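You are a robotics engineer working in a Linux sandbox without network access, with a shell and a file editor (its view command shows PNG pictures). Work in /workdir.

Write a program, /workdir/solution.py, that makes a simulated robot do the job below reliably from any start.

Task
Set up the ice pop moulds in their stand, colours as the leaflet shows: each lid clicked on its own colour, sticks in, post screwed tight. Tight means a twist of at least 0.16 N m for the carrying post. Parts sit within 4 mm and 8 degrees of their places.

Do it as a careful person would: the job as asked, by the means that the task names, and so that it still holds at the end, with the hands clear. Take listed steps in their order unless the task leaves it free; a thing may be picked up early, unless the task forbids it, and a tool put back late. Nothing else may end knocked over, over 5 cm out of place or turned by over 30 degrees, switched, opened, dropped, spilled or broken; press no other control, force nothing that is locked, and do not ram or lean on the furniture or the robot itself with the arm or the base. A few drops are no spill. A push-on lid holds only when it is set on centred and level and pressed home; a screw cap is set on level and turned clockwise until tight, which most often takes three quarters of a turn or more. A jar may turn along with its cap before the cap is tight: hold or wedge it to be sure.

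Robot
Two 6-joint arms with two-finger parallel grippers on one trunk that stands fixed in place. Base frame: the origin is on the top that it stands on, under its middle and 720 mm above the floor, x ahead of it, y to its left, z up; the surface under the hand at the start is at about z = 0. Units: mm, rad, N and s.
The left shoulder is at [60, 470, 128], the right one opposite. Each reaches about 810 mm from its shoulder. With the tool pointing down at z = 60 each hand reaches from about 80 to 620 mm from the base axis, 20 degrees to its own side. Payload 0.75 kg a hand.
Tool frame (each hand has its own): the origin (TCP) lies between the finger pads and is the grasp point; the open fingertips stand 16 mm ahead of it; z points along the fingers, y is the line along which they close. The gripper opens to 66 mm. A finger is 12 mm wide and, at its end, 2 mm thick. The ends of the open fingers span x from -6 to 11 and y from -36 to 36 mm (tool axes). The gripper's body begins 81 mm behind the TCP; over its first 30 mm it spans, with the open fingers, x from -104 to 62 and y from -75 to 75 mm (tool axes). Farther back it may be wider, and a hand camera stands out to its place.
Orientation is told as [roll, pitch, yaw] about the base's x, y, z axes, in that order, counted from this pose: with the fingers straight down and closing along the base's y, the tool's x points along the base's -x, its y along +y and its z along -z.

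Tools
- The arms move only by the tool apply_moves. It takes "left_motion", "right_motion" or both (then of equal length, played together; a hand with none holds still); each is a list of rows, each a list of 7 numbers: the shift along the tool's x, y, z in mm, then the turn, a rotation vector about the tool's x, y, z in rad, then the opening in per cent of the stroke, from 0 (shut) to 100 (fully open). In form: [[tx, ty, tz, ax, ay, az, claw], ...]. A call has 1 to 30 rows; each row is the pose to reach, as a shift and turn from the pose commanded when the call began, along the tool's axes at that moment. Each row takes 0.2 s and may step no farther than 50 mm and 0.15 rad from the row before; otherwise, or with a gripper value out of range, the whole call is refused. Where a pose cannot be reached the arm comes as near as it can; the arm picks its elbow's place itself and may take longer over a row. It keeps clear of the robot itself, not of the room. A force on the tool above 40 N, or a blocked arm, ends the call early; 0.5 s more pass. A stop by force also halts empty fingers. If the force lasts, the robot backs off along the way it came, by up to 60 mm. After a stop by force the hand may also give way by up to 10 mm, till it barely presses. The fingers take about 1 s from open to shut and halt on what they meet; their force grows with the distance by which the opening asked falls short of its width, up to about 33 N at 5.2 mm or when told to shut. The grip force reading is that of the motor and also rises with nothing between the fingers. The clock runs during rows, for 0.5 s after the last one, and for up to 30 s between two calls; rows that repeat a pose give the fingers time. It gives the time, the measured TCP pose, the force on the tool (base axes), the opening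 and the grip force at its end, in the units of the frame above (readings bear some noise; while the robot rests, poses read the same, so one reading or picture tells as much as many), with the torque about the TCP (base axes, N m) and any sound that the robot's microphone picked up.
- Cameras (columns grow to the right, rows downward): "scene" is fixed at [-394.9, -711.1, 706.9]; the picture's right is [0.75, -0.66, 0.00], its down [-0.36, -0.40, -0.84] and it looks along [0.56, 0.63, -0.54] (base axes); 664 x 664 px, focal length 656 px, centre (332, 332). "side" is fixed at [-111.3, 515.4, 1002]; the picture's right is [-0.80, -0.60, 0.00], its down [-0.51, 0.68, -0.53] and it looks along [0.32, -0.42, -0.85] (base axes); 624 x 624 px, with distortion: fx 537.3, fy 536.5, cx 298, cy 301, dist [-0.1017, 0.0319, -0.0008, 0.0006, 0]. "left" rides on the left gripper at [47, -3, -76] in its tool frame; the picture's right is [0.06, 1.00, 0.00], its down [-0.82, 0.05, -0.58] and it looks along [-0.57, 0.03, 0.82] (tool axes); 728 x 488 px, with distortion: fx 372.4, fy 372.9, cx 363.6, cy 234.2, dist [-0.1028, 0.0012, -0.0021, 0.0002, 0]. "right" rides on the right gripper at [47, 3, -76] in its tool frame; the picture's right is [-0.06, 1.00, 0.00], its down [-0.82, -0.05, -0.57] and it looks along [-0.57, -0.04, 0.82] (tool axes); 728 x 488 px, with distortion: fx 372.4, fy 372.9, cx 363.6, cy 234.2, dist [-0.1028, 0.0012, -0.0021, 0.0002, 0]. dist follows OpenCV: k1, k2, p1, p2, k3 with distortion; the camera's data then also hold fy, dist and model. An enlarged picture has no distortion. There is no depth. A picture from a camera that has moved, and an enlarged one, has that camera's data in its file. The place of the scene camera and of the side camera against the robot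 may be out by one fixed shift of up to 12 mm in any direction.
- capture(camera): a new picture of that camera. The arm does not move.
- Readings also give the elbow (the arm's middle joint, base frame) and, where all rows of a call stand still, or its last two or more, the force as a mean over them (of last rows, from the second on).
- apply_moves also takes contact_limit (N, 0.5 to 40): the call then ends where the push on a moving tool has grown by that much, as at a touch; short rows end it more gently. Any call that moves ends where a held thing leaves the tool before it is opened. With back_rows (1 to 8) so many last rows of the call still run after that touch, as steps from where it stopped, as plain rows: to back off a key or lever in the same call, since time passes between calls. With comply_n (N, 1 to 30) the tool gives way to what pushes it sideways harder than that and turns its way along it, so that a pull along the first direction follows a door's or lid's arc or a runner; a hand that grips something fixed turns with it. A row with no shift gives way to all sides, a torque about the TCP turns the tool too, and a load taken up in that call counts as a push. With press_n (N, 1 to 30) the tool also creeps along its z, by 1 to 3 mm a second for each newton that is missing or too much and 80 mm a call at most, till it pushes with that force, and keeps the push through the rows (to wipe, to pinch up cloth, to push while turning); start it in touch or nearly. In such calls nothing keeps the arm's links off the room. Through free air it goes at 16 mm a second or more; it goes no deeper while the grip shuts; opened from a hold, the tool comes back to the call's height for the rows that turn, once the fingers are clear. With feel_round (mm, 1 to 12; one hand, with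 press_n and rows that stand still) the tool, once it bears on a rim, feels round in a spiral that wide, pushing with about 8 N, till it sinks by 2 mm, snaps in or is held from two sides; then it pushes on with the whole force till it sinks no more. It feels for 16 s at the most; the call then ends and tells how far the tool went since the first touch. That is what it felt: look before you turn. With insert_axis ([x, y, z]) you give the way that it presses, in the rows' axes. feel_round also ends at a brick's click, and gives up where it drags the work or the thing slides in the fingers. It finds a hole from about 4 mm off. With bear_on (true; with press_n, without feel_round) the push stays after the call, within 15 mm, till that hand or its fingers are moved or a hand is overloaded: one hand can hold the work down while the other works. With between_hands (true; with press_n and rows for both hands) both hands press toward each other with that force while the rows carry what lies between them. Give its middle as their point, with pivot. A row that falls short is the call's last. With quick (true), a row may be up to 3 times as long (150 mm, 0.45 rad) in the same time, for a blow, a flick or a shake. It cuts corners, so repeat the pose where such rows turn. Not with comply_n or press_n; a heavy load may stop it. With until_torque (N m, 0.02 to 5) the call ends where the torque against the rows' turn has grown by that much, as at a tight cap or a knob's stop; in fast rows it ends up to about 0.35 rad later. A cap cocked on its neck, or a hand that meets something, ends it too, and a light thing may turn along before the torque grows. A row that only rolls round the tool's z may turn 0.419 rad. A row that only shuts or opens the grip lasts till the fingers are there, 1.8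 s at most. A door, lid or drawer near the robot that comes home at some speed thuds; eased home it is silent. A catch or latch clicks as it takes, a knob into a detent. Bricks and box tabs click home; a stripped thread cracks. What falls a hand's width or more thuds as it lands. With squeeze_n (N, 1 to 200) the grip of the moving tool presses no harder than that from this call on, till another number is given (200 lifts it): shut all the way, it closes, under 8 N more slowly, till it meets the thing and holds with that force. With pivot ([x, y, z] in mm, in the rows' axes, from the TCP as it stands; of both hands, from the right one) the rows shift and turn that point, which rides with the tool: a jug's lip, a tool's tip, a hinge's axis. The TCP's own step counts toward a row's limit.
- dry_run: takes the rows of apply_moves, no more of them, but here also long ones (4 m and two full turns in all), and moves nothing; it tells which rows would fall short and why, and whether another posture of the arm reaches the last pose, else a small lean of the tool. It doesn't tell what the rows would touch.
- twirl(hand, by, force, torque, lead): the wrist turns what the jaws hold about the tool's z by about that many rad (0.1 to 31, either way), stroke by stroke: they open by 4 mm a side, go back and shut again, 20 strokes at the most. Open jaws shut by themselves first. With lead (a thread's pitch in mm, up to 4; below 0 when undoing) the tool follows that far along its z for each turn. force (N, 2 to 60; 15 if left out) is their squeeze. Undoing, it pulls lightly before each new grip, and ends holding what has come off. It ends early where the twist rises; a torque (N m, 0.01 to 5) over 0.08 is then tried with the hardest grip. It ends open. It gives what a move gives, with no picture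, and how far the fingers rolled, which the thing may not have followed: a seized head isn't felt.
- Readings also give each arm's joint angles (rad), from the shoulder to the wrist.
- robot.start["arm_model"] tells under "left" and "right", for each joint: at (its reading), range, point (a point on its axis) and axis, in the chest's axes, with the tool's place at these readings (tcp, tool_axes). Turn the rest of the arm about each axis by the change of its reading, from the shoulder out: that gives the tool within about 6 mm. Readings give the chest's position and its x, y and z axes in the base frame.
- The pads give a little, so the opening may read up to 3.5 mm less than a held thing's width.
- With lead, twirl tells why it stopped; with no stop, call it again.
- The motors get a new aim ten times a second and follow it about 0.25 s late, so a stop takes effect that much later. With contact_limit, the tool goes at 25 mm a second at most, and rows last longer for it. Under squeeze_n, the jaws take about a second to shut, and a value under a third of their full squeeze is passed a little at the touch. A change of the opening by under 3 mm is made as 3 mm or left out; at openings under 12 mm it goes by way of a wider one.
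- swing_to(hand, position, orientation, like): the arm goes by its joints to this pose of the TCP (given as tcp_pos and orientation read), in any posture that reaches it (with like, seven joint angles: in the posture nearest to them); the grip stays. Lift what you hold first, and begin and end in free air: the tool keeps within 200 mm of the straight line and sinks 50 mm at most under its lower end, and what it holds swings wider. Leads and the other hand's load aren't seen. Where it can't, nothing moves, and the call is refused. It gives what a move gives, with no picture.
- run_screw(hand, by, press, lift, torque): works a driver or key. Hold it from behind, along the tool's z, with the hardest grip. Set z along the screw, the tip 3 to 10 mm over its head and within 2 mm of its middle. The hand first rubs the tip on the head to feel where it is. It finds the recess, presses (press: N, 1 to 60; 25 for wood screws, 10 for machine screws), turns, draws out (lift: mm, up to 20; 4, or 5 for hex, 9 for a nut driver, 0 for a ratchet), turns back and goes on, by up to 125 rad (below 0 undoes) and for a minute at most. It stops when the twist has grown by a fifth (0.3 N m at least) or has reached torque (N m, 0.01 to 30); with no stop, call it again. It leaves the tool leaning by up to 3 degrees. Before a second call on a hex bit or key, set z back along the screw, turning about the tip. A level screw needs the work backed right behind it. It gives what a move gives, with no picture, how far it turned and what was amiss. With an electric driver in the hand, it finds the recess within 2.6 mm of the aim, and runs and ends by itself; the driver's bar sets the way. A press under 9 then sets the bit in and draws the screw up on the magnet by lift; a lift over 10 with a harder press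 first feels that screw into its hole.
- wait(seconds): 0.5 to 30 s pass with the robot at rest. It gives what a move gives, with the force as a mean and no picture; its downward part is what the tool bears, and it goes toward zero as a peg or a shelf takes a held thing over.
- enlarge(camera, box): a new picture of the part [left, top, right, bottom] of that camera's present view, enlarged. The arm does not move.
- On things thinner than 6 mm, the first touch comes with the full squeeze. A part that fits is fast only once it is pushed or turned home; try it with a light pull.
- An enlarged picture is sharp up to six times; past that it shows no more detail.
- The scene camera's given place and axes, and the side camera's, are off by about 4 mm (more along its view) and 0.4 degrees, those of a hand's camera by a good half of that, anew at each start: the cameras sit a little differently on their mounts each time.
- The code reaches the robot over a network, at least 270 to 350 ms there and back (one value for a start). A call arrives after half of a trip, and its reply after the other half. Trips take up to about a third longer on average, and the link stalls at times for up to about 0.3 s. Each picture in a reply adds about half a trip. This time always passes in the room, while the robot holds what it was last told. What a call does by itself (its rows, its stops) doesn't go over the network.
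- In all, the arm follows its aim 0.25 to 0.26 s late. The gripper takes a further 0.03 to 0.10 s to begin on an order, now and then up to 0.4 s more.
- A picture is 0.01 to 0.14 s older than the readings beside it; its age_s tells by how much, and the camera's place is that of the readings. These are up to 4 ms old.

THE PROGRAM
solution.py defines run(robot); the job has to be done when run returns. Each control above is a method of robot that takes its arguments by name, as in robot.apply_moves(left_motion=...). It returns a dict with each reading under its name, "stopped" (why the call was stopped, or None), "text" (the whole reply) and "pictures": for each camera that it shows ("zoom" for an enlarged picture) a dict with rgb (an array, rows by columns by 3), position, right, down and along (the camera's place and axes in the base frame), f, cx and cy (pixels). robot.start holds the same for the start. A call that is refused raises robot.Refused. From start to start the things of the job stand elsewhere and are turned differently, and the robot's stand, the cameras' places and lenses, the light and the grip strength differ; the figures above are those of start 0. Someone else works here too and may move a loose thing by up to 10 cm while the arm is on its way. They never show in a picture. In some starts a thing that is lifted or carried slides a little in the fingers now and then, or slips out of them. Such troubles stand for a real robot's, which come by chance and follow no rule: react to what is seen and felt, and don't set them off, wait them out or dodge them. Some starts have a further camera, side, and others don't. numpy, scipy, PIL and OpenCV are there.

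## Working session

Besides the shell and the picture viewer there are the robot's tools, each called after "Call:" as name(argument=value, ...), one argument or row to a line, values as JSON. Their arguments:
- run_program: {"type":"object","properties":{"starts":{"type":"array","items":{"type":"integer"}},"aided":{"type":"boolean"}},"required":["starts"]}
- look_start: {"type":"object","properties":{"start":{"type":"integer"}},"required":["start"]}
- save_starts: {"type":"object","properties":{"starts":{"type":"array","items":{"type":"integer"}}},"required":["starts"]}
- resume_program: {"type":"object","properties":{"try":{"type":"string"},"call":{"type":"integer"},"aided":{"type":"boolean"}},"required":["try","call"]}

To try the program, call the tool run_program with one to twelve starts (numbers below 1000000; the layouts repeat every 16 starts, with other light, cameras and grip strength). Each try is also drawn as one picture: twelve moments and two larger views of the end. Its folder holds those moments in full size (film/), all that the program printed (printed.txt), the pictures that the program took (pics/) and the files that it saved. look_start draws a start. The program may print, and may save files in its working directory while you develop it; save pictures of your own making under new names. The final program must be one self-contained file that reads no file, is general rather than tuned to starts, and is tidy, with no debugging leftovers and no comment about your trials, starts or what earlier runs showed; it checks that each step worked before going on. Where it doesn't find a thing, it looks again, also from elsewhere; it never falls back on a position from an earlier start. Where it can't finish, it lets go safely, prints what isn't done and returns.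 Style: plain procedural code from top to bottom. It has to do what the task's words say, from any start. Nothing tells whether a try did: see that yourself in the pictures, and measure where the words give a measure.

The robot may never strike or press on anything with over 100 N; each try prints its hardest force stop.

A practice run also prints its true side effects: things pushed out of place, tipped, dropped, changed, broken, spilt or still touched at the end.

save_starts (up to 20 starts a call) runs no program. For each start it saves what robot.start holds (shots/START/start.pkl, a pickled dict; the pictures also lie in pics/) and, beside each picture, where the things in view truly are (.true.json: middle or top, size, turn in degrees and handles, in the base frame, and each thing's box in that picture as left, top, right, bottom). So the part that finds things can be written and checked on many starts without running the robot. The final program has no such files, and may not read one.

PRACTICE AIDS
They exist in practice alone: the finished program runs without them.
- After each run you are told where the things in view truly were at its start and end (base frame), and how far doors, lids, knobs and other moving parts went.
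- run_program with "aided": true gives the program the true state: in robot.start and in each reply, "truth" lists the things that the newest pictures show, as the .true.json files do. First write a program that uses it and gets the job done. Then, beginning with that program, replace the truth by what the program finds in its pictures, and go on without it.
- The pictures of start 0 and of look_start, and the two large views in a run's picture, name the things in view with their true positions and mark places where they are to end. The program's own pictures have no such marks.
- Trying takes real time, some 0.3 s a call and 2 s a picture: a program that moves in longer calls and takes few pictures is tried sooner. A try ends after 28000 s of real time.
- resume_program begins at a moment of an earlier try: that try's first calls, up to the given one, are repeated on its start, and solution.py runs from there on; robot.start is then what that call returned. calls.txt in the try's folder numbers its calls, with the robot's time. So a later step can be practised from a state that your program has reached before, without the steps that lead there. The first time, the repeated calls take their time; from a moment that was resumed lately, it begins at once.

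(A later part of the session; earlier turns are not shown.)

```bash
cd /workdir; cat src/f_find.py
```

```text
# ---------------------------------------------------------------- finding things

CELL = 3.0
TABLE = np.stack(np.meshgrid(np.arange(-60, 700, CELL), np.arange(-630, 630, CELL), [0.0]), -1)[:, :, 0]


def screens_for(view, but=()):
    """What may hide things in a view: the fingers and the other known things."""
    screens = [(t["form"], t["T"], 2.0) for name, t in things.items() if name not in but]
    if view["camera"] in HANDS:
        screens.append((finger_shape(round(view["width"])), view["tool"], 1.0))
    return screens


def middle_of(name):
    return apply(things[name]["T"], things[name]["form"]["middle"])


def overhead_edges(views, z):
    """The views' edges, laid onto the level plane at height z and averaged."""
    total, weight = 0, 0.7
    for view in views:
        P = TABLE + (0, 0, z)
        near = norm(P - view["T"][:3, 3], axis=2) < (600 if view["camera"] in HANDS else 2000)
        seen = cv2.erode((visible(view, P) * near).astype(np.float32), np.ones((5, 5)))[..., None]
        total = total + edge_tensor(lookup(lab_map(view), pixels(view, P))) * seen
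        weight = weight + seen
    return cv2.GaussianBlur(total / weight, (0, 0), 1.0)


def flat_candidates(views, form, z, count):
    """The poses on the table at which the edges of a shape's top, at height z, fit the views best."""
    A = overhead_edges(views, z)
    ends = form["ends"][(abs(form["ends"][:, :, 2] - z) < 0.1).all(1)]
    X = np.vstack([np.linspace(a, b, int(norm(a - b) / CELL) + 1) for a, b in ends])
    N = np.vstack([np.tile(unit(np.cross(UP, b - a)), (int(norm(a - b) / CELL) + 1, 1)) for a, b in ends])
    half = int(norm(X[:, :2], axis=1).max() / CELL) + 2
    best, best_yaw = np.full(A.shape[:2], -1.0), np.zeros(A.shape[:2])
    for yaw in np.radians(np.arange(0, 360, 3)):
        at = (X @ rot_z(yaw).T / CELL + half).round().astype(int)
        score = 0
        for k in range(3):
            kernel = np.zeros((2 * half + 1,) * 2, np.float32)
            np.add.at(kernel, (at[:, 1], at[:, 0]), edge_strength(np.eye(3)[k], N @ rot_z(yaw).T) / len(X))
            score = score + cv2.filter2D(A[..., k], -1, kernel, borderType=cv2.BORDER_CONSTANT)
        best_yaw = np.where(score > best, yaw, best_yaw)
        best = np.maximum(score, best)
    found = []
    for _ in range(count):
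        i, j = np.unravel_index(best.argmax(), best.shape)
        found.append(flat(*TABLE[i, j, :2], best_yaw[i, j]))
        best[max(i - 5, 0):i + 6, max(j - 5, 0):j + 6] = -1
    return found


def fit_alone(view, name, form, T, sigma, colour=None, coarse=True):
    """Fit a thing in one view; sigma is (sideways, up, tilt, turn), about its middle."""
    side, up, tilt, turn = sigma
    return fit([view], form, colour, T, shift(*apply(T, form["middle"])), (side, side, up, tilt, tilt, turn),
               [screens_for(view, [name])], coarse)


def find_flat(views, name, form, z):
    """Find a grey thing with a flat top anywhere on the table; it gives the best fit."""
    fits = []
    for T in flat_candidates(views, form, z, 3):
        P = apply(T, form["corners"])
        for view in sorted(views, key=lambda v: -visible(v, P).sum() / norm(v["T"][:3, 3] - T[:3, 3]) ** 0.5)[:3]:
            fits.append(fit_alone(view, name, form, T, (5, 1, 0.005, 0.03)))
    return max(fits, key=lambda f: f["quality"] * f["seen"] ** 0.5)


def weight_in(view, P, but=()):
    """How much a view tells about the points P: nothing where they are hidden, little from afar."""
    eye = view["T"][:3, 3]
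    weight = visible(view, P) * np.clip(330 / norm(P - eye, axis=-1), 0, 1) ** 2
    if weight.any():
        weight *= ~hidden(eye, P.reshape(-1, 3), screens_for(view, but)).reshape(weight.shape)
    return weight


def colours_at(views, P, colours, but=()):
    """How much of each colour the views show at the points P."""
    total, weight = np.zeros((len(colours),) + P.shape[:-1]), 0.15
    for view in views:
        w = weight_in(view, P, but)
        if w.any():
            total += [w * at_points(view, colour_map(view, colour), P) for colour in colours]
            weight = weight + w
    return total / weight


def best_views(views, name, T, form, count):
    P = apply(T, form["skin"][::len(form["skin"]) // 30 + 1])
    return sorted(views, key=lambda view: -weight_in(view, P, [name]).sum())[:count]


def find_leaflet(views):
    """Find the leaflet by its plan of the stand; it gives the pose, the colours in the slots' order and how sure they are."""
    spot, steps = np.array([500.0, 0, 0]), np.array([8, 8, 0.17])
    for counts in ((16, 55, 3), (4, 4, 5)):
        grid = spot + steps * np.array(list(itertools.product(*[range(-n, n + 1) for n in counts])))
        cells = PANEL - PANEL[6] * (1, 1, 0)
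        P = np.einsum("nij,kj->nki", Rotation.from_euler("z", grid[:, 2]).as_matrix(), cells) + grid[:, None] * (1, 1, 0)
        seen = colours_at(views, P, COLOURS + ("dark",), things)
        best = (seen[:6, :, :6].max(2).sum(0) + seen[6, :, 6]).argmax()
        spot, steps = grid[best], steps / 4
    T = flat(*spot) @ shift(*PANEL[6] * (-1, -1, 0))
    near = best_views(views, "leaflet", T, FORMS["leaflet"], 5)
    T = fit(near, FORMS["leaflet"], None, T, flat(*spot), (4, 4, 0.5, 0.002, 0.002, 0.05), [screens_for(v) for v in near])["T"]
    seen = seen[:6, best, :6]
    order = max(itertools.permutations(range(6)), key=lambda order: seen[order, range(6)].sum())
    return T, [COLOURS[k] for k in order], seen[order, range(6)].min()


def twins_of(name, colour):
    """The known things that have the same colour as a part."""
    return [other for other, thing in things.items() if other != name and thing["colour"] == colour]


def patches(view, colour, ease=0.0, without=()):
    """The convex outlines of the patches of a colour, less what some known things cover."""
    mask = (colour_map(view, colour, ease) > 0.5).astype(np.uint8)
    for name in without:
        P = apply(things[name]["T"], things[name]["form"]["skin"])
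        P = P[weight_in(view, P, [name]) > 0]
        if len(P):
            hull = cv2.convexHull(pixels(view, P).astype(np.int32))
            cv2.polylines(cv2.fillConvexPoly(mask, hull, 0), [hull], True, 0, 7)
    for step in (cv2.MORPH_OPEN, cv2.MORPH_CLOSE):
        mask = cv2.morphologyEx(mask, step, np.ones((3, 3)))
    contours = cv2.findContours(mask * clear_map(view), cv2.RETR_EXTERNAL, cv2.CHAIN_APPROX_SIMPLE)[0]
    return [cv2.convexHull(c).astype(np.float32) for c in contours if cv2.contourArea(c) > 40]


def likely_patches(view, name, colour):
    """The patches of a part's colour, and those that change by much when glare or its twin is allowed for."""
    found = []
    for ease, without in ((0, ()), (0.1, ()), (0, twins_of(name, colour))):
        found += [new for new in patches(view, colour, ease, without) if not any(
            cv2.intersectConvexConvex(new, old)[0] > 0.75 * max(cv2.contourArea(new), cv2.contourArea(old)) for old in found)]
    return found


def centroid(polygon):
    m = cv2.moments(polygon)
    return np.array([m["m10"], m["m01"]]) / max(m["m00"], 1e-6)


def supports(view, u, height, but):
    """The levels on which a thing might rest whose middle, that high over its foot, is seen at the pixel u."""
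    levels = np.arange(110.0, 0, -1)
    feet = at_height(view, np.tile(u, (len(levels), 1)), levels + height) - (0, 0, height + 0.5)
    inside = np.zeros(len(levels), bool)
    for name, thing in things.items():
        if name not in but and thing["kind"] not in ("robot", "leaflet"):
            P = apply(inv(thing["T"]), feet)
            for planes in thing["form"]["bulk"]:
                inside |= (P @ planes[:, :3].T + planes[:, 3]).max(1) < 0
    return [0.0] + list(levels[inside][:1])


def guesses(view, name, kind, colour, fallen):
    """Resting poses of a thing whose coloured part would look like a patch in the view, each with its likeness."""
    form, out = FORMS[kind], []
    rests = RESTS[kind][:1] if kind == "lid" and not fallen else RESTS[kind]
    for patch, rest in itertools.product(likely_patches(view, name, colour), rests):
        paint = apply(rest, form["paint"])
        middle = (paint.min(0) + paint.max(0)) / 2
        area, u = cv2.contourArea(patch), centroid(patch)
        for floor in supports(view, u, middle[2], [name]) if fallen else [0.0]:
            spot = at_height(view, u, floor + middle[2])[0]
            if not (-90 < spot[0] < WALL and abs(spot[1]) < 680):
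                continue
            found = []
            for yaw in np.radians(np.arange(0, 180 if abs(rest[2, 2]) > 0.999 else 360, 12)):
                T = pose(rot_z(yaw), spot) @ shift(*-middle)
                hull = cv2.convexHull(pixels(view, apply(T, paint)).astype(np.float32))
                size = cv2.contourArea(hull)
                if not 0.4 < area / size < 2.5:
                    break
                off = u - centroid(hull)
                common = cv2.intersectConvexConvex(hull + off.astype(np.float32), patch)[0]
                found.append((min(common / (area + size - common), 1), shift(*at_height(view, u + off, spot[2])[0] - spot) @ T @ rest))
            out += sorted(found, key=lambda f: -f[0])[:1]
    return [(likeness, T) for likeness, T in out if likeness > 0.55]


def agreement(views, name, kind, colour, T):
    """How well the views bear out a thing at the pose T: about 1 if it is there."""
    score, count = 0, 8
    for view in views:
        edge = outline(view, FORMS[kind], T, screens_for(view, [name]), 80)
        if len(edge["X"]) >= 4:
            u, n = edge_pixels(view, (inv(view["T"]) @ T)[None], edge)
            score += outline_score(view, edge, u, n, colour, 1.5)[0]
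            count += len(edge["X"])
    return score / count


def head_spots(views, name, colour, height, fallen):
    """The points at which the views agree best on a small patch of a colour: on the table, or on and about the furniture."""
    P = TABLE[::2, ::2] + (np.arange(13 if fallen else 1) * 9 + height)[:, None, None, None] * UP
    wanted = np.zeros(P.shape[:3], bool)
    wanted[:3] = True
    for thing in things.values():
        if thing["kind"] in ("stand", "block", "tray"):
            Q, (low, high) = apply(inv(thing["T"]), P), thing["form"]["box"]
            wanted |= ((Q > low - 60) & (Q < high + 55)).all(-1)
    share = np.zeros(P.shape[:3])
    for k, where in enumerate(wanted):
        if where.any():
            share[k][where] = colours_at(views, P[k][where], [colour], [name])[0]
    share = gaussian_filter(share, (0, 1.2, 1.2))
    share -= 0.7 * uniform_filter(share, (1, 13, 13)) + 0.001 * P[..., 2]
    top = (share == maximum_filter(share, (3, 7, 7))) & (share > 0.15)
    return sorted(zip(P[top], share[top]), key=lambda peak: -peak[1])[:30]


def streak(views, name, spot, length):
    """The direction from a spot along which the views show a pale streak of that length best, and how well."""
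    yaw, slope = np.radians(np.mgrid[0:360:5, -70:71:5]).reshape(2, -1)
    ways = np.c_[np.cos(yaw) * np.cos(slope), np.sin(yaw) * np.cos(slope), np.sin(slope)]
    ways = ways[spot[2] + length * ways[:, 2] > -8]
    P = spot + ways[:, None] * np.linspace(22, length - 6, 7)[:, None]
    total, weight = 0, 4.0
    for view in views:
        sight_line = unit(spot - view["T"][:3, 3])
        side = np.cross(ways, sight_line)[:, None]
        pale, left, right = (at_points(view, colour_map(view, "pale"), P + k * unit(side)) for k in (0, 14, -14))
        seen = visible(view, P) * norm(side, axis=2)
        total, weight = total + (seen * (pale - (left + right) / 2)).sum(1), weight + seen.sum(1)
    return ways[(total / weight).argmax()], (total / weight).max()


def head_guesses(views, name, kind, colour, fallen):
    """Poses of a post or stick with its thick end where the views agree on its colour; a fallen one may lean."""
    rest, length = RESTS[kind][0], dict(post=111, stick=86)[kind]
    head, found = apply(rest, (0, 0, length)), []
    for spot, share in head_spots(views, name, colour, head[2], fallen):
        near = sorted(views, key=lambda view: -weight_in(view, spot + circle(40, 0), [name]).sum())[:4]
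        way, plain = streak(near, name, spot, length) if fallen else (np.zeros(3), 0)
        found.append((share + 2 * plain, spot, way, near))
    out = []
    for _, spot, way, near in sorted(found, key=lambda f: -f[0])[:6]:
        if spot[2] < head[2] + 10 and abs(way[2]) < 0.2:
            poses = [flat(*spot[:2], yaw, head[2]) @ shift(*-head) @ rest for yaw in np.radians(np.arange(0, 360, 6))]
        else:
            across = unit(np.cross(UP, way))
            T = pose(np.c_[across, np.cross(across, way), -way], spot) @ flat(0, 0, np.pi / 2 * (kind == "post"))
            poses = [T @ shift(0, 0, slide - length) @ end for slide in range(-32, 33, 4)
                     for end in (np.eye(4), pose(rot_x(np.pi), (0, 0, 108)))]
        out.append(max(poses, key=lambda T: agreement(near[:3], name, kind, colour, T)))
    return out


def painted_guesses(views, name, kind, colour, fallen):
    """The likeliest few poses of a coloured part."""
    found = [guess for view in views for guess in guesses(view, name, kind, colour, fallen)]
    if not found:
        return []
    paint = FORMS[kind]["paint"]
    core = 0.3 * paint.mean(0) + 0.7 * paint[::len(paint) // 12]
    filled = colours_at(views, np.array([apply(T, core) for _, T in found]), [colour], [name])[0].mean(1)
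    out = []
    for k in np.argsort(-filled * [likeness ** 2 for likeness, _ in found])[:12]:
        T = found[k][1]
        if filled[k] > 0.35 and all(norm(T[:3, 3] - U[:3, 3]) > 8 or angle(T[:3, 2], U[:3, 2]) > 0.3 for U in out):
            out.append(T)
    return out[:4]


def could_rest(name, kind, T):
    """Whether a part could lie so: not in the table or the robot, and flat unless it leans on something."""
    form = FORMS[kind]
    lowest = apply(T, form["corners"])[:, 2].min()
    if lowest < -6 or gap(form, T, FORMS["robot"], np.eye(4)) < -14:
        return False
    if lowest < 8 and min(angle(T[2, :3], rest[2, :3]) for rest in RESTS[kind]) < 0.12 or kind == "post" and lowest < 8:
        return True
    return min(gap(form, T, t["form"], t["T"]) for other, t in things.items() if other != name) < 4


def other_way_up(views, name, T):
    """How plainly a level lid lies the other way up than at T, by the shading round its plug; 0 if that cannot be told."""
    rings = [ring(20 + d, 8.3 + d, 17 if T[2, 2] > 0 else 4) for d in np.arange(-2, 2.6, 0.5)]
    P, steps = apply(T, [np.linspace(R, np.roll(R, 1, 0), 6).reshape(-1, 3) for R in rings]), []
    for view in views:
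        light = at_points(view, lab_map(view)[..., 0], P)
        steps += list((np.ptp(light, axis=0) / (light.mean(0) + 10))[weight_in(view, P[4], [name]) > 0])
    return (np.median(steps) - 0.07) * np.sign(T[2, 2]) if len(steps) > 8 and abs(T[2, 2]) > 0.8 else 0.0


def borrowed(views, name, kind, colour, T):
    """The share of a part's coloured patch that a known thing of the same colour accounts for."""
    twins = [(things[other]["form"], things[other]["T"], 2.0) for other in twins_of(name, colour)]
    P, eyes = apply(T, FORMS[kind]["paint"]), [view["T"][:3, 3] for view in views]
    return np.mean([hidden(eye, 2 * P - eye, twins).mean() for eye in eyes])


def credit(views, name, kind, colour, T, fallen):
    """How far a fit may be believed, given the ways in which the views are easily misread."""
    if colour not in HUES:
        axis = apply(T, np.arange(5, 110, 10)[:, None] * UP)
        return min(1, sum((weight_in(view, axis, [name]) > 0).mean() for view in views) / 1.3) ** 0.5 if fallen else 1.0
    upturned = other_way_up(views[:2], name, T) if kind == "lid" and fallen else 0.0
    if upturned < 0 < T[2, 2]:
        return 1.0
    return (0.6 if upturned > 0 else 1.0) * (1 - 0.6 * borrowed(views, name, kind, colour, T))


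def find_loose(views, name, kind, colour, fallen=False):
    """Find a loose part; it gives the pose and how well the views agree with it."""
    form, best = FORMS[kind], (None, 0.0)
    for T in (painted_guesses if colour in HUES else head_guesses)(views, name, kind, colour, fallen):
        near = best_views(views, name, T, form, 4)
        fits = [fit_alone(near[0], name, form, T, (3, 1, 0.01, 0.15), colour),
                fit(near[:3], form, colour, T, shift(*apply(T, form["middle"])), (6, 6, 8, 0.25, 0.25, 0.25),
                    [screens_for(view, [name]) for view in near])]
        for found, trust in zip(fits, (1.0, 0.85 if colour in HUES or fallen else 0.7)):
            trust *= credit(near, name, kind, colour, found["T"], fallen)
            trust *= 0.8 ** sum(norm(apply(found["T"], form["middle"]) - spot) < 15 for spot in doubts[name])
            if could_rest(name, kind, found["T"]):
                best = max(best, (found["T"], trust * agreement(near, name, kind, colour, found["T"])), key=lambda b: b[1])
        if best[1] > 1.05 and not fallen:
            break
    return best
```

```bash
cd /workdir; cat src/g_travel.py src/h_survey.py
```

```text
# ---------------------------------------------------------------- getting about

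WALL = 690.0


def clearance(hand, T, opening, load=None, but=(), floor=0.0):
    """The least gap between the things and a hand at the pose T, with its forearm and its load (form, grip)."""
    form = hand_shape(round(opening))
    corners = apply(T, form["corners"])
    forearm = np.linspace(*elbow_and_wrist(hand, joints_for(hand, T)), 12)
    least = min(30.0, 3 * (corners[:, 2].min() - floor), WALL - corners[:, 0].max())
    for name, thing in things.items():
        if name in but:
            continue
        least = min(least, gap(form, T, thing["form"], thing["T"]))
        if forearm[:, 2].min() < 330:
            least = min(least, distance(thing["form"], thing["T"], forearm, 65.0) - 35)
        if load:
            least = min(least, gap(load[0], T @ load[1], thing["form"], thing["T"]))
    return least


def load_of(hand):
    name = arms[hand]["holds"]
    return (things[name]["form"], arms[hand]["grip"]) if name else None


def clearance_now(hand, T):
    arm = arms[hand]
    return clearance(hand, T, max(arm["width"], arm["claw"]), load_of(hand), [n for n in things if rides_on(n, arm["holds"])])


def raised(hand, T, height):
    """The pose above T at which the hand and its load pass over that height, drawn in until it can be reached."""
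    load = load_of(hand)
    low = apply(T, hand_shape(66)["corners"])[:, 2].min()
    if load:
        low = min(low, apply(T @ load[1], load[0]["corners"])[:, 2].min())
    T = shift(0, 0, max(height - low, 0)) @ T
    for _ in range(30):
        q = joints_for(hand, T)
        if leeway(hand, q) > 0:
            break
        out = np.array([np.cos(q[0]), np.sin(q[0]), 0])
        T = shift(*out * (-8 if q[2] < 1.5 else 8)) @ T
    return np.clip(q, LOWEST + arms[hand]["offset"], HIGHEST + arms[hand]["offset"])


def path_margin(hand, path, enough):
    """By how much a joint path keeps clear beyond what is asked: 15 mm, or near its ends what they have."""
    ends = [forward(hand, q) for q in (path[0], path[-1])]
    at_ends = [clearance_now(hand, T) for T in ends]
    worst = np.inf
    for a, b in zip(path, path[1:]):
        count = int(abs(b - a) @ (500, 500, 400, 200, 200, 120) / 25) + 1
        for q in np.linspace(a, b, count + 1)[1:]:
            T = forward(hand, q)
            asked = min([15] + [c - 2 + 0.1 * norm(T[:3, 3] - E[:3, 3]) for c, E in zip(at_ends, ends)])
            worst = min(worst, clearance_now(hand, T) - asked)
            if worst < enough:
                return worst
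    return worst


def go(robot, hand, T):
    """Go to a pose by a way that keeps clear of all known things and passes over loose ones."""
    here, start, goal = tool(hand), joints(hand), joints_for(hand, T)
    ways = [[raised(hand, here, h), raised(hand, T, h)] for h in (125, 165, 210, 270)]
    if norm(here[:2, 3] - T[:2, 3]) < (45 if min(here[2, 3], T[2, 3]) < 125 else 90) and abs(goal - start).max() < 0.5:
        ways.insert(0, [])
    rng = np.random.default_rng(0)
    for _ in range(30):
        via = [shift(*rng.normal(size=2) * 35, 0) @ U for U in (here, blend(here, T, 0.5), T)]
        ways.append([raised(hand, U, rng.uniform(110, 260)) for U in via])
    best, margin = None, -6.0
    for way in ways:
        found = path_margin(hand, [start] + way + [goal], margin)
        if found > margin:
            best, margin = way, found
        if margin >= 0:
            break
    if best is None:
        raise Failed("no clear way for the %s hand" % hand)
    reply = drive(robot, hand, [q for q in best if min(abs(q - start).max(), abs(q - goal).max()) > 0.01] + [goal])
    check_move(hand, reply, T, 25)


def check_move(hand, reply, T, within):
    if reply["stopped"] or norm(tool(hand)[:3, 3] - T[:3, 3]) > within:
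        raise Failed("the %s hand did not get there (%s)" % (hand, reply["stopped"]))


def park(robot, hand):
    T = tool_pose(270, 1.15 * SHOULDERS[hand][1], 270)
    if norm(tool(hand)[:3, 3] - T[:3, 3]) > 40:
        go(robot, hand, T)


def travel(robot, hand, T):
    """Go to a pose once the other hand is out of the way."""
    park(robot, HANDS[1 - HANDS.index(hand)])
    go(robot, hand, T)


@functools.lru_cache(None)
def lookouts(hand):
    """Tool poses, high over the table, from which a hand's camera can look."""
    inward = -np.sign(SHOULDERS[hand][1])
    poses = []
    for r, turn, z, yaw, pitch in itertools.product((220, 310, 400, 480), range(-30, 101, 18), (190, 300),
                                                    range(-135, 136, 45), (-0.4, 0.0, 0.35)):
        a = inward * np.radians(turn)
        x, y = SHOULDERS[hand][:2] + r * np.array([np.cos(a), np.sin(a)])
        T = tool_pose(x, y, z, a + np.radians(yaw), pitch)
        if leeway(hand, joints_for(hand, T)) > 0.05 and apply(T, hand_shape(66)["corners"])[:, 0].max() < 370 + 0.55 * z:
            poses.append(T)
    return np.array(poses)


def sight(view, P):
    """How well a hand's camera, like that of the view, would see the points P from each lookout."""
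    hand = view["camera"]
    cameras = lookouts(hand) @ arms[hand]["mount"]
    way = P[None] - cameras[:, None, :3, 3]
    length = norm(way, axis=2)
    Q = way @ cameras[:, :3, :3]
    seen = lookup(clear_map(view), project(view, Q)) * (Q[..., 2] > 0.6 * length)
    return seen * np.clip((640 - length) / 320, 0, 1) * np.clip(-way[..., 2] / length / 0.35 - 1.2, 0, 1)


def look_out(robot, hand, value):
    """Take a picture from the best-valued lookout that is clear and can be reached."""
    if not arms[hand]["holds"]:
        arms[hand]["claw"] = STROKE
    for k in np.argsort(-value)[:60]:
        if clearance_now(hand, lookouts(hand)[k]) > 29:
            travel(robot, hand, lookouts(hand)[k])
            return k, look(robot, hand)
    raise Failed("no place to look from")


# ---------------------------------------------------------------- calibration and survey

LOOSE_PARTS = [(c + " " + kind, kind, c) for kind in ("mould", "lid") for c in COLOURS] + [("post", "post", "dark")]


def calibrate_mount(view):
    """Find where a hand's camera sits, from the edges of the fingers in its picture."""
    hand = view["camera"]
    tips = shape([finger(view["width"], side, FINGER_TIP) for side in (-1, 1)])
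    knuckles = shape([finger(view["width"], side, ((-14, -5, 40, 8, 60), (-70, -15, 40, 0, 60))) for side in (-1, 1)])
    found = fit([view], tips, "dark", view["tool"], view["T"], (1.6, 1.6, 3.5, 0.003, 0.003, 0.003),
                [[(knuckles, view["tool"], 0)]])
    if found["quality"] > 0.7:
        arms[hand]["mount"] = inv(found["T"]) @ view["T"]
        open_views[hand] = correct_view(view)
    return found["quality"] > 0.7


def sight_stand(view):
    """Fit the stand in a view whose camera may be some degrees off."""
    form, T = FORMS["stand"], things["stand"]["T"]
    fingers = screens_for(view, things)
    pivot = view["tool"] @ shift(0, 0, -HAND_LENGTH)
    fits = []
    for spread in (0.012, 0.03, 0.06):
        rough = fit([view], form, None, T, pivot, (8, 8, 8, spread, spread, spread), [fingers])
        fits.append(fit([view], form, None, rough["T"], rough["T"] @ shift(0, 0, PLATE), (4, 4, 4, 0.04, 0.04, 0.04),
                        [fingers], False))
        if fits[-1]["quality"] > 0.8:
            break
    return max(fits, key=lambda f: f["count"] * f["quality"])


def solve_offsets(sightings):
    """The joints' offsets and the stand's place that explain the sightings (view, pose in the camera, weights)."""
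    T = things["stand"]["T"]
    begin = np.r_[T[:2, 3], heading(T), np.zeros(12)]
    spread = np.r_[12, 12, 0.03, np.full(12, 0.05)]
    top = shift(0, 0, PLATE)

    def residuals(x):
        out = [(x - begin) / spread]
        for view, C, W in sightings:
            hand = view["camera"]
            seen = forward(hand, view["read"] + x[3:].reshape(2, 6)[HANDS.index(hand)]) @ arms[hand]["mount"] @ C
            out.append(W @ untwist(inv(flat(*x[:3]) @ top) @ seen @ top))
        return np.concatenate(out)

    x = least_squares(residuals, np.r_[begin[:3], arms["left"]["offset"], arms["right"]["offset"]],
                      x_scale=spread, loss="soft_l1", f_scale=2).x
    things["stand"]["T"] = flat(*x[:3])
    for hand, offset in zip(HANDS, x[3:].reshape(2, 6)):
        arms[hand]["offset"] = offset


def calibrate_arms(robot):
    """Look at the stand from unlike postures and work out how far each joint's reading is off."""
    sightings, views = [], []
    for hand in HANDS:
        postures = np.array([joints_for(hand, T) for T in lookouts(hand)])
        novelty, good = np.ones(len(postures)), 0
        for _ in range(9):
            marks = apply(things["stand"]["T"], [(x, y, PLATE) for x in (-130, -60, 0, 60, 130) for y in (-65, 0, 65)])
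            k, view = look_out(robot, hand, sight(open_views[hand], marks).mean(1) * novelty)
            novelty *= 1 - 0.9 * np.exp(-norm((postures - postures[k]) * (2, 1.5, 1.5, 1, 1, 0.8), axis=1) ** 2 / 1.5)
            found = sight_stand(view)
            views.append(view)
            if found["quality"] > 0.6 and found["count"] > 50:
                spread = inv(found["info"] + np.diag([0.01] * 3 + [100] * 3)) + np.diag([0.6 ** 2] * 3 + [0.003 ** 2] * 3)
                sightings.append((view, inv(view["T"]) @ found["T"], np.linalg.cholesky(inv(spread)).T))
                solve_offsets(sightings)
                good += 1
            if good == 5:
                break
        if good < 3:
            raise Failed("the %s hand's camera cannot make out the stand" % hand)
    return [correct_view(view) for view in views]


def sweep(robot, views, hand, count):
    """Take more pictures with one hand, of the parts of the table that the views show least."""
    P = TABLE[::13, ::13].reshape(-1, 3) + (0, 0, 15)
    P = P[(P[:, 0] < 620) & (abs(P[:, 1]) < 600)]
    P = P[[min(distance(t["form"], t["T"], p[None]) for t in things.values() if t["colour"] is None) > 5 for p in P]]
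    table = sight(open_views[hand], P)
    seen = sum(visible(v, P) * ~hidden(v["T"][:3, 3], P, screens_for(v)) * (norm(P - v["T"][:3, 3], axis=1) < 520)
               for v in views if v["camera"] in HANDS) + np.zeros(len(P))
    for _ in range(count):
        k, view = look_out(robot, hand, table @ 0.3 ** seen)
        views.append(view)
        seen += np.minimum(3 * table[k], 1)
        table[k] = 0


def align_fixed(view):
    """Put a fixed camera's place right by the stand in its picture."""
    T = things["stand"]["T"]
    found = fit([view], FORMS["stand"], None, T, view["T"], (7, 7, 9, 0.005, 0.005, 0.005), [[]])
    if found["quality"] > 0.6:
        fixed_cameras[view["camera"]] = T @ inv(found["T"]) @ view["T"]
    correct_view(view)


def face_stand(views):
    """Turn the stand's frame so that its y points to its front: the side with the blue label, else the nearer one."""
    T = things["stand"]["T"]
    if T[0, 1] > 0:
        T = T @ HALF_TURN
    label = np.array([(x, 72, z) for x in range(-40, 41, 5) for z in (9, 13, 17, 21)])
    near, far = (colours_at(views, apply(U, label), ["blue"], []).mean() for U in (T, T @ HALF_TURN))
    things["stand"]["T"] = T @ HALF_TURN if far > 2 * near + 0.1 else T


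def find_the_rest(views):
    """Enter those things that the views show and that are not known yet; it tells whether all are known then."""
    for name, form, z in (("block", FULL_BLOCK, 41), ("tray", FORMS["tray"], 23)):
        if name not in things:
            found = find_flat(views, name, form, z)
            if found["quality"] > 0.75 and found["seen"] > 0.3:
                add_thing(name, name, level(found["T"]))
    if "block" in things and not guests("block"):
        for name, seat in zip(STICKS, STICK_SEATS):
            add_thing(name, "stick", seat, None, "block")
    recall_parts(views, list(lost))
    return not lost and "block" in things and "tray" in things


def survey(robot, order):
    """Calibrate the cameras and arms, find all things, and fill in the colours in the order of the slots."""
    set_up_arms(robot.start)
    add_thing("robot", "robot", np.eye(4))
    for hand in HANDS:
        take_aim(robot, hand)
        calibrate_mount(make_view(robot.start["pictures"][hand], hand))
        park(robot, hand)
        if hand not in open_views and not calibrate_mount(look(robot, hand)):
            raise Failed("the %s hand's camera cannot make out the fingers" % hand)
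    fixed = [look(robot, camera) for camera in robot.start["pictures"] if camera not in HANDS]
    found = max((find_flat([view], "stand", FORMS["stand"], PLATE) for view in fixed), key=lambda f: f["quality"] * f["seen"] ** 0.5)
    add_thing("stand", "stand", level(found["T"]))
    views = calibrate_arms(robot)
    for view in fixed:
        align_fixed(view)
    views += fixed
    for name, kind, colour in LOOSE_PARTS:
        add_thing(name, kind, things["stand"]["T"], colour)
        lose(name, False)
    for count in (4, 3, 3, 3):
        for hand in HANDS[::-1]:
            sweep(robot, views, hand, count)
        if not order:
            T, colours, sure = find_leaflet(views)
            if sure < 0.5:
                continue
            order += colours
            add_thing("leaflet", "leaflet", level(T))
            face_stand(views)
        if find_the_rest(views):
            return
    if not order:
        raise Failed("the leaflet cannot be read")
    if "block" not in things:
        raise Failed("the block with the sticks cannot be found")
    for part in lost.values():
        part["fallen"] = True
```

```bash
cd /workdir; cat src/i_plan.py src/j_watch.py
```

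```text
# ---------------------------------------------------------------- choosing grips

# A hold is (height on the part, widths along its x and y, how far the fingertips pass it); the first is the one for fitting.
HOLDS = dict(mould=((86, (56, 32), 10), (45, (47.6, 23), 7), (14, (45, 20), 6)), lid=((13, (56, 32), 2.8),),
             stick=((94, (19.6, 7.8), 10), (74, (19.6, None), 10), (20, (10.9, None), 8)),
             post=((68, (None, 16), 7), (20, (None, 16), 7), (111, (None, 30), 7)))
GRIP_HEIGHT = {kind: holds[0][0] for kind, holds in HOLDS.items()}
TILTS = (0, 5, 10, 16, 24, 34, 45, 57, 70, 90, 110, 123, 135, 146, 160, 180)
POST_TILTS = (52, 60, 68, 76, 90, 110)
DEPTH = dict(mould=PLATE - MOULD_SEAT, lid=LID_PLUG, stick=STICK_BLADE, post=3.0)
ENDWISE_COST = dict(mould=0.2, lid=0.2, stick=0.4, post=0.0)
PAD_MIDDLE, SPARE, HOVER, BACK = 4.0, 10.0, 22.0, 50.0
ASKEW = [(lean, turn) for turn in (0, 0.22, -0.22) for lean in (0, 0.14, -0.14)][1:]
ONE_GO, DRAG = 2.2, 60.0

setbacks = collections.defaultdict(list)


def held_point(kind, grip):
    """Where the fingers take hold of a part at this pose in the tool's frame."""
    return apply(grip, (0, 0, apply(inv(grip), (PAD_MIDDLE, 0, 16 - HOLDS[kind][0][2]))[2]))


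@functools.lru_cache(None)
def grips(kind):
    """The ways to hold a part: (hand, the tool's pose in the part's frame, width, cost).

    A flat stick and an upturned lid need a shallower grip that keeps the fingertips off the table.
    """
    found = []
    tilts = sorted({sign * tilt for tilt in (POST_TILTS if kind == "post" else TILTS) for sign in (1, -1)} - {-180})
    for (height, widths, past), axis, sign, tilt in itertools.product(HOLDS[kind], (0, 1), (1, -1), tilts):
        spare = height != GRIP_HEIGHT[kind]
        if widths[axis] is None or spare and abs(tilt) not in (70, 90, 110, 135, 180):
            continue
        R = rot_z(np.pi / 2 * (sign if axis == 0 else 1 - sign)) @ rot_y(np.radians(tilt)) @ FINGERS_DOWN
        cost = ENDWISE_COST[kind] * (axis == 0) + 2.0 * spare
        depths = [(past, cost)]
        lean = np.radians(abs(abs(tilt) - (90 if kind == "stick" else 180)))
        if axis == 0 and kind in ("stick", "lid") and 0.1 * (kind == "lid") <= lean < 0.9:
            depths.append(((3.4 - 6 * np.sin(lean)) / np.cos(lean), cost + 1.6))
        for depth, cost in depths:
            G = pose(R, (0, 0, height)) @ shift(-PAD_MIDDLE, 0, depth - 16)
            if gap(hand_shape(round(widths[axis] + SPARE)), G, FORMS[kind], np.eye(4)) > 1.5:
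                found += [(hand, G, widths[axis], cost) for hand in HANDS]
    return found


def fitting_cost(hand, kind, G):
    """The cost of fitting a part in this grip: the camera should see its foot, and a lid wants a straight push."""
    if abs(apply(G, held_point(kind, inv(G)))[2] - GRIP_HEIGHT[kind]) > 12:
        return np.inf
    camera = G @ arms[hand]["mount"]
    view = dict(open_views[hand], T=camera)
    blind = not in_picture(view, np.array([(0, 0, 0), (0, 0, -15)]), 20).all()
    if kind == "stick":
        return np.inf if blind else 6.0 * (angle(camera[:3, 3], UP) < 0.12)
    return 2.5 * blind + (kind == "lid") * (angle(G[:3, 2], -UP) / 0.24) ** 2


def seat_pose(place):
    """A place is (host, the pose in the host's frame), or with no host a pose on the table."""
    host, T = place
    return things[host]["T"] @ T if host else T


def probes(kind, place, G):
    """The tool's poses for taking or leaving a part: at it, backed off, and lifted."""
    at = seat_pose(place) @ G
    lift = (DEPTH[kind] if place[0] else 0) + HOVER
    return np.array([at, at @ shift(0, 0, -BACK / 2), at @ shift(0, 0, -BACK), shift(0, 0, lift) @ at])


def floor_under(kind, place):
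    """The table's height as a part that lies on it shows it."""
    lowest = apply(seat_pose(place), FORMS[kind]["corners"])[:, 2].min()
    return lowest if lowest < 5 else 0.0


def reach_cost(hand, kind, place, G):
    """The cost of the arm's posture for each of the grips G at a place; it is endless where the hand would be in the table."""
    tools = probes(kind, place, G)
    least = leeway(hand, joints_for(hand, tools)).min(0)
    lean = np.arccos(np.clip(-tools[0, :, 2, 2], -1, 1))
    lowest = (tools[0, :, 2, :3] @ hand_shape(30)["corners"].T).min(1) + tools[0, :, 2, 3] - floor_under(kind, place)
    return np.where((least > 0.02) & (lean < 1.4) & (lowest > -1), 3 * np.maximum(0.2 - least, 0) + (lean / 0.75) ** 2, np.inf)


def setback_cost(name, tools):
    """The cost of those tool poses at which something has gone wrong with this part before."""
    return sum(0.7 * (norm((tools - T) * (100, 100, 100, 1), axis=(1, 2)) < 20) for T in setbacks[name])


def crowding_cost(name, place, hand, G, width, needed=1):
    """The cost of other things coming near the hand at a place, or hiding the place from its camera."""
    kind, but = things[name]["kind"], [other for other in things if rides_on(other, name)]
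    marks = apply(seat_pose(place), np.vstack([ring(12, 6, DEPTH[kind] + 3), ring(5, 3, GRIP_HEIGHT[kind])]))
    screens = [(t["form"], t["T"], 1.0) for other, t in things.items() if other not in but]
    least, shade = 8.0, 0.0
    for T in probes(kind, place, G):
        least = min(least, clearance(hand, T, width + SPARE, None, but, floor_under(kind, place)))
        if least < needed:
            return np.inf
        shade += hidden((T @ arms[hand]["mount"])[:3, 3], marks, screens).mean()
    return 0.06 * (8 - least) ** 2 + shade


def roomiest_pick(name, hand, G, width):
    """The cost and pose of taking a part in a grip; a loose one may be taken a little askew."""
    kind, place = things[name]["kind"], place_of(name)
    best = crowding_cost(name, place, hand, G, width), G
    point = shift(*held_point(kind, inv(G)))
    for lean, turn in () if place[0] else ASKEW:
        cost = 6 * abs(lean) + 4 * abs(turn)
        askew = G @ point @ pose(rot_x(lean) @ rot_z(turn)) @ inv(point)
        if cost < best[0] and reach_cost(hand, kind, place, askew[None])[0] < np.inf:
            best = min(best, (cost + crowding_cost(name, place, hand, askew, width), askew), key=lambda b: b[0])
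    return best


def both_ways(host, T):
    return [(host, T), (host, T @ HALF_TURN)]


def is_free(place, name):
    """Whether no other part takes up a place."""
    return all(other == name or norm(things[other]["seat"][:3, 3] - place[1][:3, 3]) > 10 for other in guests(place[0]))


def table_places(name, rests):
    """Free places on the table, between the two arms, where a part can be put down in one of these resting poses."""
    form = things[name]["form"]
    others = [t for other, t in things.items() if other != name]
    spots = list(itertools.product(range(110, 171, 30), range(-120, 121, 30)))
    spots += list(itertools.product((110, 190, 270, 350, 430), (-360, -270, -190, 190, 270, 360)))
    places = []
    for (x, y), rest in itertools.product(spots, rests):
        column = np.array([(x, y, 5.0), (x, y, 50.0)])
        room = min(distance(t["form"], t["T"], column, 90.0) for t in others)
        for yaw in np.radians(np.arange(0, 360, 30)) if room > (30 if rest is rests[0] else 60) else ():
            T = flat(x, y, yaw) @ rest
            if room > norm(apply(rest, form["corners"])[:, :2], axis=1).max() + 14 or \
                    min(gap(form, T, t["form"], t["T"]) for t in others) > 14:
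                places += [(None, T)] if abs(rest[2, 2]) > 0.9 else both_ways(None, T)
    return places


def relay_rests(name):
    """How a part may lie on its way. A post or stick that is not taken off the table is let go just over it, for the fingertips' sake."""
    kind, T = things[name]["kind"], things[name]["T"]
    if kind in ("mould", "lid"):
        return RESTS[kind][:1 if T[2, 2] > 0.9 else 3]
    lies_flat = abs(T[2, 2]) < 0.15 and T[2, 3] < 16
    return [shift(0, 0, 0 if lies_flat else 8) @ RESTS[kind][0]]


def cheapest_chain(cost, goals, relay):
    """The cheapest row of (place, grip) entries that leads from the first place to one of the next so many."""
    held, chains = cost[0], [[(0, g)] for g in range(cost.shape[1])]
    best = (np.inf, None)
    for _ in range(4):
        total = held + cost
        via, arrival = total.argmin(1), total.min(1)
        p = 1 + arrival[1:goals + 1].argmin()
        if arrival[p] < best[0]:
            best = (arrival[p], chains[via[p]] + [(p, via[p])])
        arrival[:goals + 1] = np.inf
        total = arrival[:, None] + cost + relay
        held = total.min(0)
        chains = [chains[via[p]] + [(p, via[p]), (p, g)] for g, p in enumerate(total.argmin(0))]
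    return best


def plan(name, goals, relays):
    """The first leg of the best way to bring a part to one of the goals: (cost, hand, grip, width, place), or None."""
    thing = things[name]
    kind = thing["kind"]
    choices = grips(kind) + [(hand, inv(arm["grip"]), arm["span"], 0) for hand, arm in arms.items() if arm["holds"] == name]
    here = place_of(name)
    fitting = np.array([fitting_cost(hand, kind, G) for hand, G, _, _ in choices])
    G, left = np.array([c[1] for c in choices]), np.array([c[0] == "left" for c in choices])
    rows, crowding, picks = [], {}, list(G)
    for places in ([here] + goals, None):
        places = places or [here] + goals + relays + table_places(name, relay_rests(name))
        for place in places[len(rows):]:
            row = np.array([c[3] for c in choices]) + (fitting if place[0] and rows else 0)
            row += setback_cost(name, seat_pose(place) @ G)
            row[left] += reach_cost("left", kind, place, G[left])
            row[~left] += reach_cost("right", kind, place, G[~left])
            rows.append(row)
        cost = np.array(rows)
        if len(choices) > len(grips(kind)):
            cost[0], cost[0, -1], crowding[0, len(choices) - 1] = np.inf, 0, 0
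        for entry, more in crowding.items():
            cost[entry] += more
        while True:
            total, chain = cheapest_chain(cost, len(goals), 1.5)
            unknown = [entry for entry in chain or () if entry not in crowding]
            if not unknown:
                break
            p, g = unknown[0] if unknown[0][0] == 0 else unknown[-1]
            if p == 0:
                crowding[p, g], picks[g] = roomiest_pick(name, *choices[g][:3])
            else:
                crowding[p, g] = crowding_cost(name, places[p], *choices[g][:3])
            cost[p, g] += crowding[p, g]
        if total < ONE_GO:
            break
    if chain:
        (_, g), (p, _) = chain[:2]
        return total, choices[g][0], picks[g], choices[g][2], places[p]


def plan_drag(name):
    """The best way to slide a part into the open by its top: (hand, the tool's pose in the part's frame, shift), or None."""
    thing = things[name]
    kind, form, T = thing["kind"], thing["form"], thing["T"]
    others = [t for other, t in things.items() if other != name]
    column = apply(T, (0, 0, dict(mould=50, lid=8, stick=80, post=68)[kind])) + np.arange(60, -1, -1.0)[:, None] * UP
    top = next(p for p in column if distance(form, T, p[None]) < 0.5)
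    turns = [rot_z(side) @ rot_y(lean) @ rot_z(yaw) for lean, sides in ((0, 1), (0.3, 8), (0.6, 8))
             for side in np.arange(sides) * np.pi / 4 for yaw in np.arange(8) * np.pi / 4]
    G = inv(T) @ np.array([pose(R @ FINGERS_DOWN, top) for R in turns]) @ shift(-PAD_MIDDLE, 0, -16)

    def room(way):
        return min(distance(t["form"], t["T"], apply(T, form["skin"]) + way, 70.0) for t in others)

    ways = [way for way in circle(DRAG, 0, n=16) if min(room(share * way) for share in (0.25, 0.5, 0.75)) > min(room(0), 2) - 1.5]
    for way in sorted(ways, key=room, reverse=True)[:5]:
        places = [(None, T), (None, shift(*way) @ T)]
        costs = np.array([sum(reach_cost(hand, kind, place, G) for place in places) + setback_cost(name, T @ G) for hand in HANDS])
        for h, g in zip(*np.unravel_index(costs.argsort(None), costs.shape)):
            if costs[h, g] < np.inf and all(crowding_cost(name, place, HANDS[h], G[g], 2 - SPARE, 3) < np.inf for place in places):
                return HANDS[h], G[g], way


# ---------------------------------------------------------------- keeping track of things

SURE = dict(mould=0.65, lid=0.65, post=0.62, stick=0.72)

chance = np.random.default_rng(0)


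def looks_of(name):
    """The shape that a thing shows, and the names of the things that make it up."""
    if things[name]["kind"] == "mould" and guests(name):
        return FORMS["capped"], [name] + guests(name)
    return things[name]["form"], [name]


def exposure(hand, T, name):
    """The share of a thing's outline that a hand's camera would see from the tool pose T."""
    arm = arms[hand]
    form, but = looks_of(name)
    view = dict(open_views[hand], T=T @ arm["mount"], tool=T, width=arm["width"])
    screens = screens_for(view, but + [arm["holds"]])
    if arm["holds"]:
        screens.append((things[arm["holds"]]["form"], T @ arm["grip"], 2.0))
    edge = outline(view, form, things[name]["T"], screens, 100)
    return len(edge["X"]) / edge["whole"]


def colours_of(name):
    """The colours to know a thing by, in turn. Under glare only edges are left, and an open rim's colour misleads."""
    thing = things[name]
    colours = (thing["colour"], None) if thing["colour"] in HUES else (thing["colour"],)
    return colours[::-1] if thing["host"] == "stand" and not guests(name) else colours


def refit(view, name, sigma, T=None):
    """Fit a thing anew and, if it was seen well, take over its pose; sigma is (sideways, up, tilt, turn)."""
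    thing = things[name]
    form, but = looks_of(name)
    T = thing["T"] if T is None else T
    side, up, tilt, turn = sigma
    top = apply(T, (0, 0, PLATE if name == "stand" else GRIP_HEIGHT.get(thing["kind"], 40)))
    best = 0.0
    for colour in colours_of(name):
        found = fit([view], form, colour, T, shift(*top), (side, side, up, tilt, tilt, turn), [screens_for(view, but)])
        needed = 0.4 if name == "post" else 0.5 if colour else 0.72 if thing["colour"] else 0.6
        if found["quality"] > max(needed, best + 0.05) and found["count"] > 20:
            move_thing(name, found["T"])
            best = found["quality"]
        if best > 0.78:
            break
    return best > 0


def sight_thing(view, name, rough):
    """Measure a thing from close by, and its holder along with it; it tells whether the thing is there."""
    thing, host = things[name], things[name]["host"]
    if name in ("stand", "block"):
        return refit(view, name, (4.5, 2, 0.012, 0.02) if rough else (2, 1.5, 0.012, 0.012), level(thing["T"]))
    if host is None:
        return refit(view, name, (6, 3, 0.025, 0.12) if rough else (2, 1.5, 0.02, 0.03))
    if thing["kind"] == "lid":
        return sight_thing(view, host, rough)
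    if thing["kind"] == "post" or host not in ("stand", "block"):
        seen = sight_thing(view, host, rough)
        return (seen or not rough) and refit(view, name, (1.2, 0.6, 0.02, 0.03), things[host]["T"] @ thing["seat"])
    holder = level(things[host]["T"]) if rough else things[host]["T"]
    if not refit(view, name, (4, 2, 0.015, 0.03) if rough else (1.5, 1.2, 0.015, 0.025), holder @ thing["seat"]):
        return False
    found, top = thing["T"], (0, 0, GRIP_HEIGHT[thing["kind"]])
    move_thing(host, shift(*apply(found, top) - apply(holder @ thing["seat"], top)) @ holder)
    move_thing(name, found)
    return True


def sight_load(view, rough):
    """Measure how the held thing sits in the fingers."""
    arm = arms[view["camera"]]
    name = arm["holds"]
    thing = things[name]
    pivot = view["tool"] @ shift(*held_point(thing["kind"], arm["grip"]))
    steady, slid = np.array((1.2, 0.4, 1.2, 0.015, 0.025, 0.015)), np.array((5, 0.8, 5, 0.06, 0.12, 0.06))
    spreads = (steady, slid) if rough else (0.6 * steady, 0.5 * slid, slid)
    form, but = looks_of(name)
    for colour, sigma in itertools.product(colours_of(name), spreads):
        found = fit([view], form, colour, view["tool"] @ arm["grip"], pivot, sigma, [screens_for(view, but)])
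        if found["quality"] > dict(post=0.4, stick=0.55).get(thing["kind"], 0.68) and found["count"] > 20:
            arm["grip"] = inv(view["tool"]) @ found["T"]
            move_thing(name, found["T"])
            return True
    return False


def is_loose(name):
    thing = things[name]
    return thing["kind"] in RESTS and thing["host"] is None and all(arm["holds"] != name for arm in arms.values())


def strays(view):
    """The colours of those patches on the table that no known thing explains."""
    found = []
    known = [(t["form"], t["T"], 8.0) for t in things.values()]
    for colour in COLOURS:
        for patch in patches(view, colour):
            spot = at_height(view, centroid(patch), 0)
            if cv2.contourArea(patch) > 400 and norm(spot - view["T"][:3, 3]) < 330 and spot[0, 0] > -60 \
                    and not hidden(view["T"][:3, 3], spot, known)[0]:
                found.append(colour)
    return found


def sight_neighbours(view, name):
    """Measure the loose parts round a thing anew; those that have been moved count as lost."""
    for other in [n for n in things if n != name and is_loose(n) and norm(middle_of(n) - middle_of(name)) < 140]:
        thing = things[other]
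        in_view = (weight_in(view, apply(thing["T"], thing["form"]["paint"]), [other]) > 0).mean()
        if in_view > 0.6 and not sight_thing(view, other, True):
            lose(other, False)
    for colour in strays(view):
        for other in [n for n in things if n != name and is_loose(n) and things[n]["colour"] == colour]:
            lose(other, False)


def free_seats(name, kind):
    """The seats into which a lost part may have dropped."""
    lids = [(colour + " lid", STICK_SEAT) for colour in COLOURS if colour + " lid" in done]
    seats = dict(mould=[("stand", T) for T in SLOTS], stick=[("block", T) for T in STICK_SEATS] + lids)
    return [seat for seat in seats.get(kind, ()) if seat[0] in things and is_free(seat, name)]


def sits_in(views, name, seat):
    """Whether a lost part's outline fits a seat in the views that show the seat."""
    part = lost[name]
    fits = [fit_alone(view, name, part["form"], seat_pose(seat), (2.5, 3, 0.03, 0.05), part["colour"] or "pale")
            for view in best_views(views, name, seat_pose(seat), part["form"], 4)]
    qualities = [found["quality"] for found in fits if found["seen"] > 0.2]
    return len(qualities) > 1 and np.mean(qualities) > 0.75 + 0.02 * len(doubts[name])


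def recall_part(views, name):
    """Enter a lost part if the views show it; it must be the plainer the fewer they are.

    If both parts of a colour are lost, the plainer one is entered first, as one may be taken for the other.
    """
    part = lost[name]
    for seat in free_seats(name, part["kind"]) if part["fallen"] else ():
        if sits_in(views, name, seat):
            add_thing(name, part["kind"], seat[1], lost.pop(name)["colour"], seat[0])
            return
    colour = part["colour"] or "pale"
    kin = [other for other in lost if lost[other]["colour"] == colour] or [name]
    while kin:
        found = {other: find_loose(views, other, lost[other]["kind"], colour, lost[other]["fallen"]) for other in kin}
        best = max(kin, key=lambda other: found[other][1])
        (T, sure), part = found[best], lost[best]
        if sure < SURE[part["kind"]] + (0.06 if part["fallen"] else 0.04) * max(4 - len(views), 0):
            return
        add_thing(best, part["kind"], T, lost.pop(best)["colour"])
        kin.remove(best)


def recall_parts(views, names):
    for name in names:
        if name in lost:
            recall_part(views, name)


def nearer_hand(point):
    """The hand to look at a point with: the nearer one, unless it holds something."""
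    return min(HANDS, key=lambda hand: norm(point - SHOULDERS[hand]) + 400 * bool(arms[hand]["holds"]))


def look_about(robot, point, count):
    """Look at the table round a point, from one side after another; after each look it yields the views so far."""
    hand = nearer_hand(point)
    P = np.vstack([circle(r, 15, *point[:2], n=6 + r // 10) for r in (10, 50, 100, 150)])
    table, seen, views = sight(open_views[hand], P), np.zeros(len(P)), []
    for _ in range(count):
        k, view = look_out(robot, hand, table @ 0.4 ** seen * chance.uniform(0.8, 1, len(table)))
        views.append(view)
        seen += np.minimum(3 * table[k], 1)
        table[norm(lookouts(hand)[:, :3, 3] - lookouts(hand)[k, :3, 3], axis=1) < 5] = 0
        yield views


def find_again(robot, name):
    """Look for a lost part, first round its last place and then all over the table."""
    lost[name]["searches"] += 1
    for views in look_about(robot, apply(lost[name]["T"], lost[name]["form"]["middle"]), 4):
        if len(views) > 1:
            recall_part(views, name)
        if name not in lost:
            return
    for hand in HANDS:
        if not arms[hand]["holds"]:
            sweep(robot, views, hand, 5)
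            recall_part(views + [look(robot, camera) for camera in fixed_cameras], name)
            if name not in lost:
                return
    lost[name]["fallen"] = True
    raise Failed("the %s cannot be found" % name)


def find_holder_again(robot, name):
    """Look for the stand or the block round its last place, and take its contents along."""
    old = things[name]["T"]
    for views in look_about(robot, old[:3, 3], 4):
        if sight_thing(views[-1], name, True):
            return
        inside = {other: things.pop(other) for other in [n for n in things if n != name and rides_on(n, name)]}
        found = find_flat(views, name, things[name]["form"], PLATE if name == "stand" else 41)
        things.update(inside)
        if found["quality"] > 0.55 and norm(found["T"][:3, 3] - old[:3, 3]) < 150:
            T = level(found["T"])
            move_thing(name, T @ HALF_TURN if name == "stand" and T[:3, 0] @ old[:3, 0] < 0 else T)
            return
    raise Failed("the %s cannot be found" % name)


def mould_lean(view, name, slot):
    """The twist about its slot by which a mould stands off upright, as a list that is empty if the view does not show it."""
    form, but = looks_of(name)
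    T = things["stand"]["T"] @ slot
    found = fit([view], form, things[name]["colour"], T, T @ shift(0, 0, DEPTH["mould"]), (0.9, 0.9, 0.6, 0.12, 0.08, 0.03),
                [screens_for(view, [other for other in things if rides_on(other, name)])])
    return [found["x"]] if found["quality"] > 0.6 and found["count"] > 30 else []


def inspect_stand(robot):
    """Look at the stand from several sides; a mould that leans in its slot is to be put in anew."""
    slots = {name: things[name]["seat"] for name in guests("stand") if name in done and name != "post"}
    leans = {name: [] for name in slots}
    for views in look_about(robot, things["stand"]["T"][:3, 3], 5 if slots else 0):
        if sight_thing(views[-1], "stand", True):
            for name, slot in slots.items():
                leans[name] += mould_lean(views[-1], name, slot)
    for name, slot in slots.items():
        if len(leans[name]) > 1 and norm(np.median(leans[name], axis=0)[3:5]) > 0.08:
            print("the %s leans" % name)
            plate = shift(0, 0, DEPTH["mould"])
            things[name]["seat"] = slot @ plate @ twist(np.median(leans[name], axis=0)) @ inv(plate)
            move_thing(name, things["stand"]["T"] @ things[name]["seat"])
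            done.discard(name)
```

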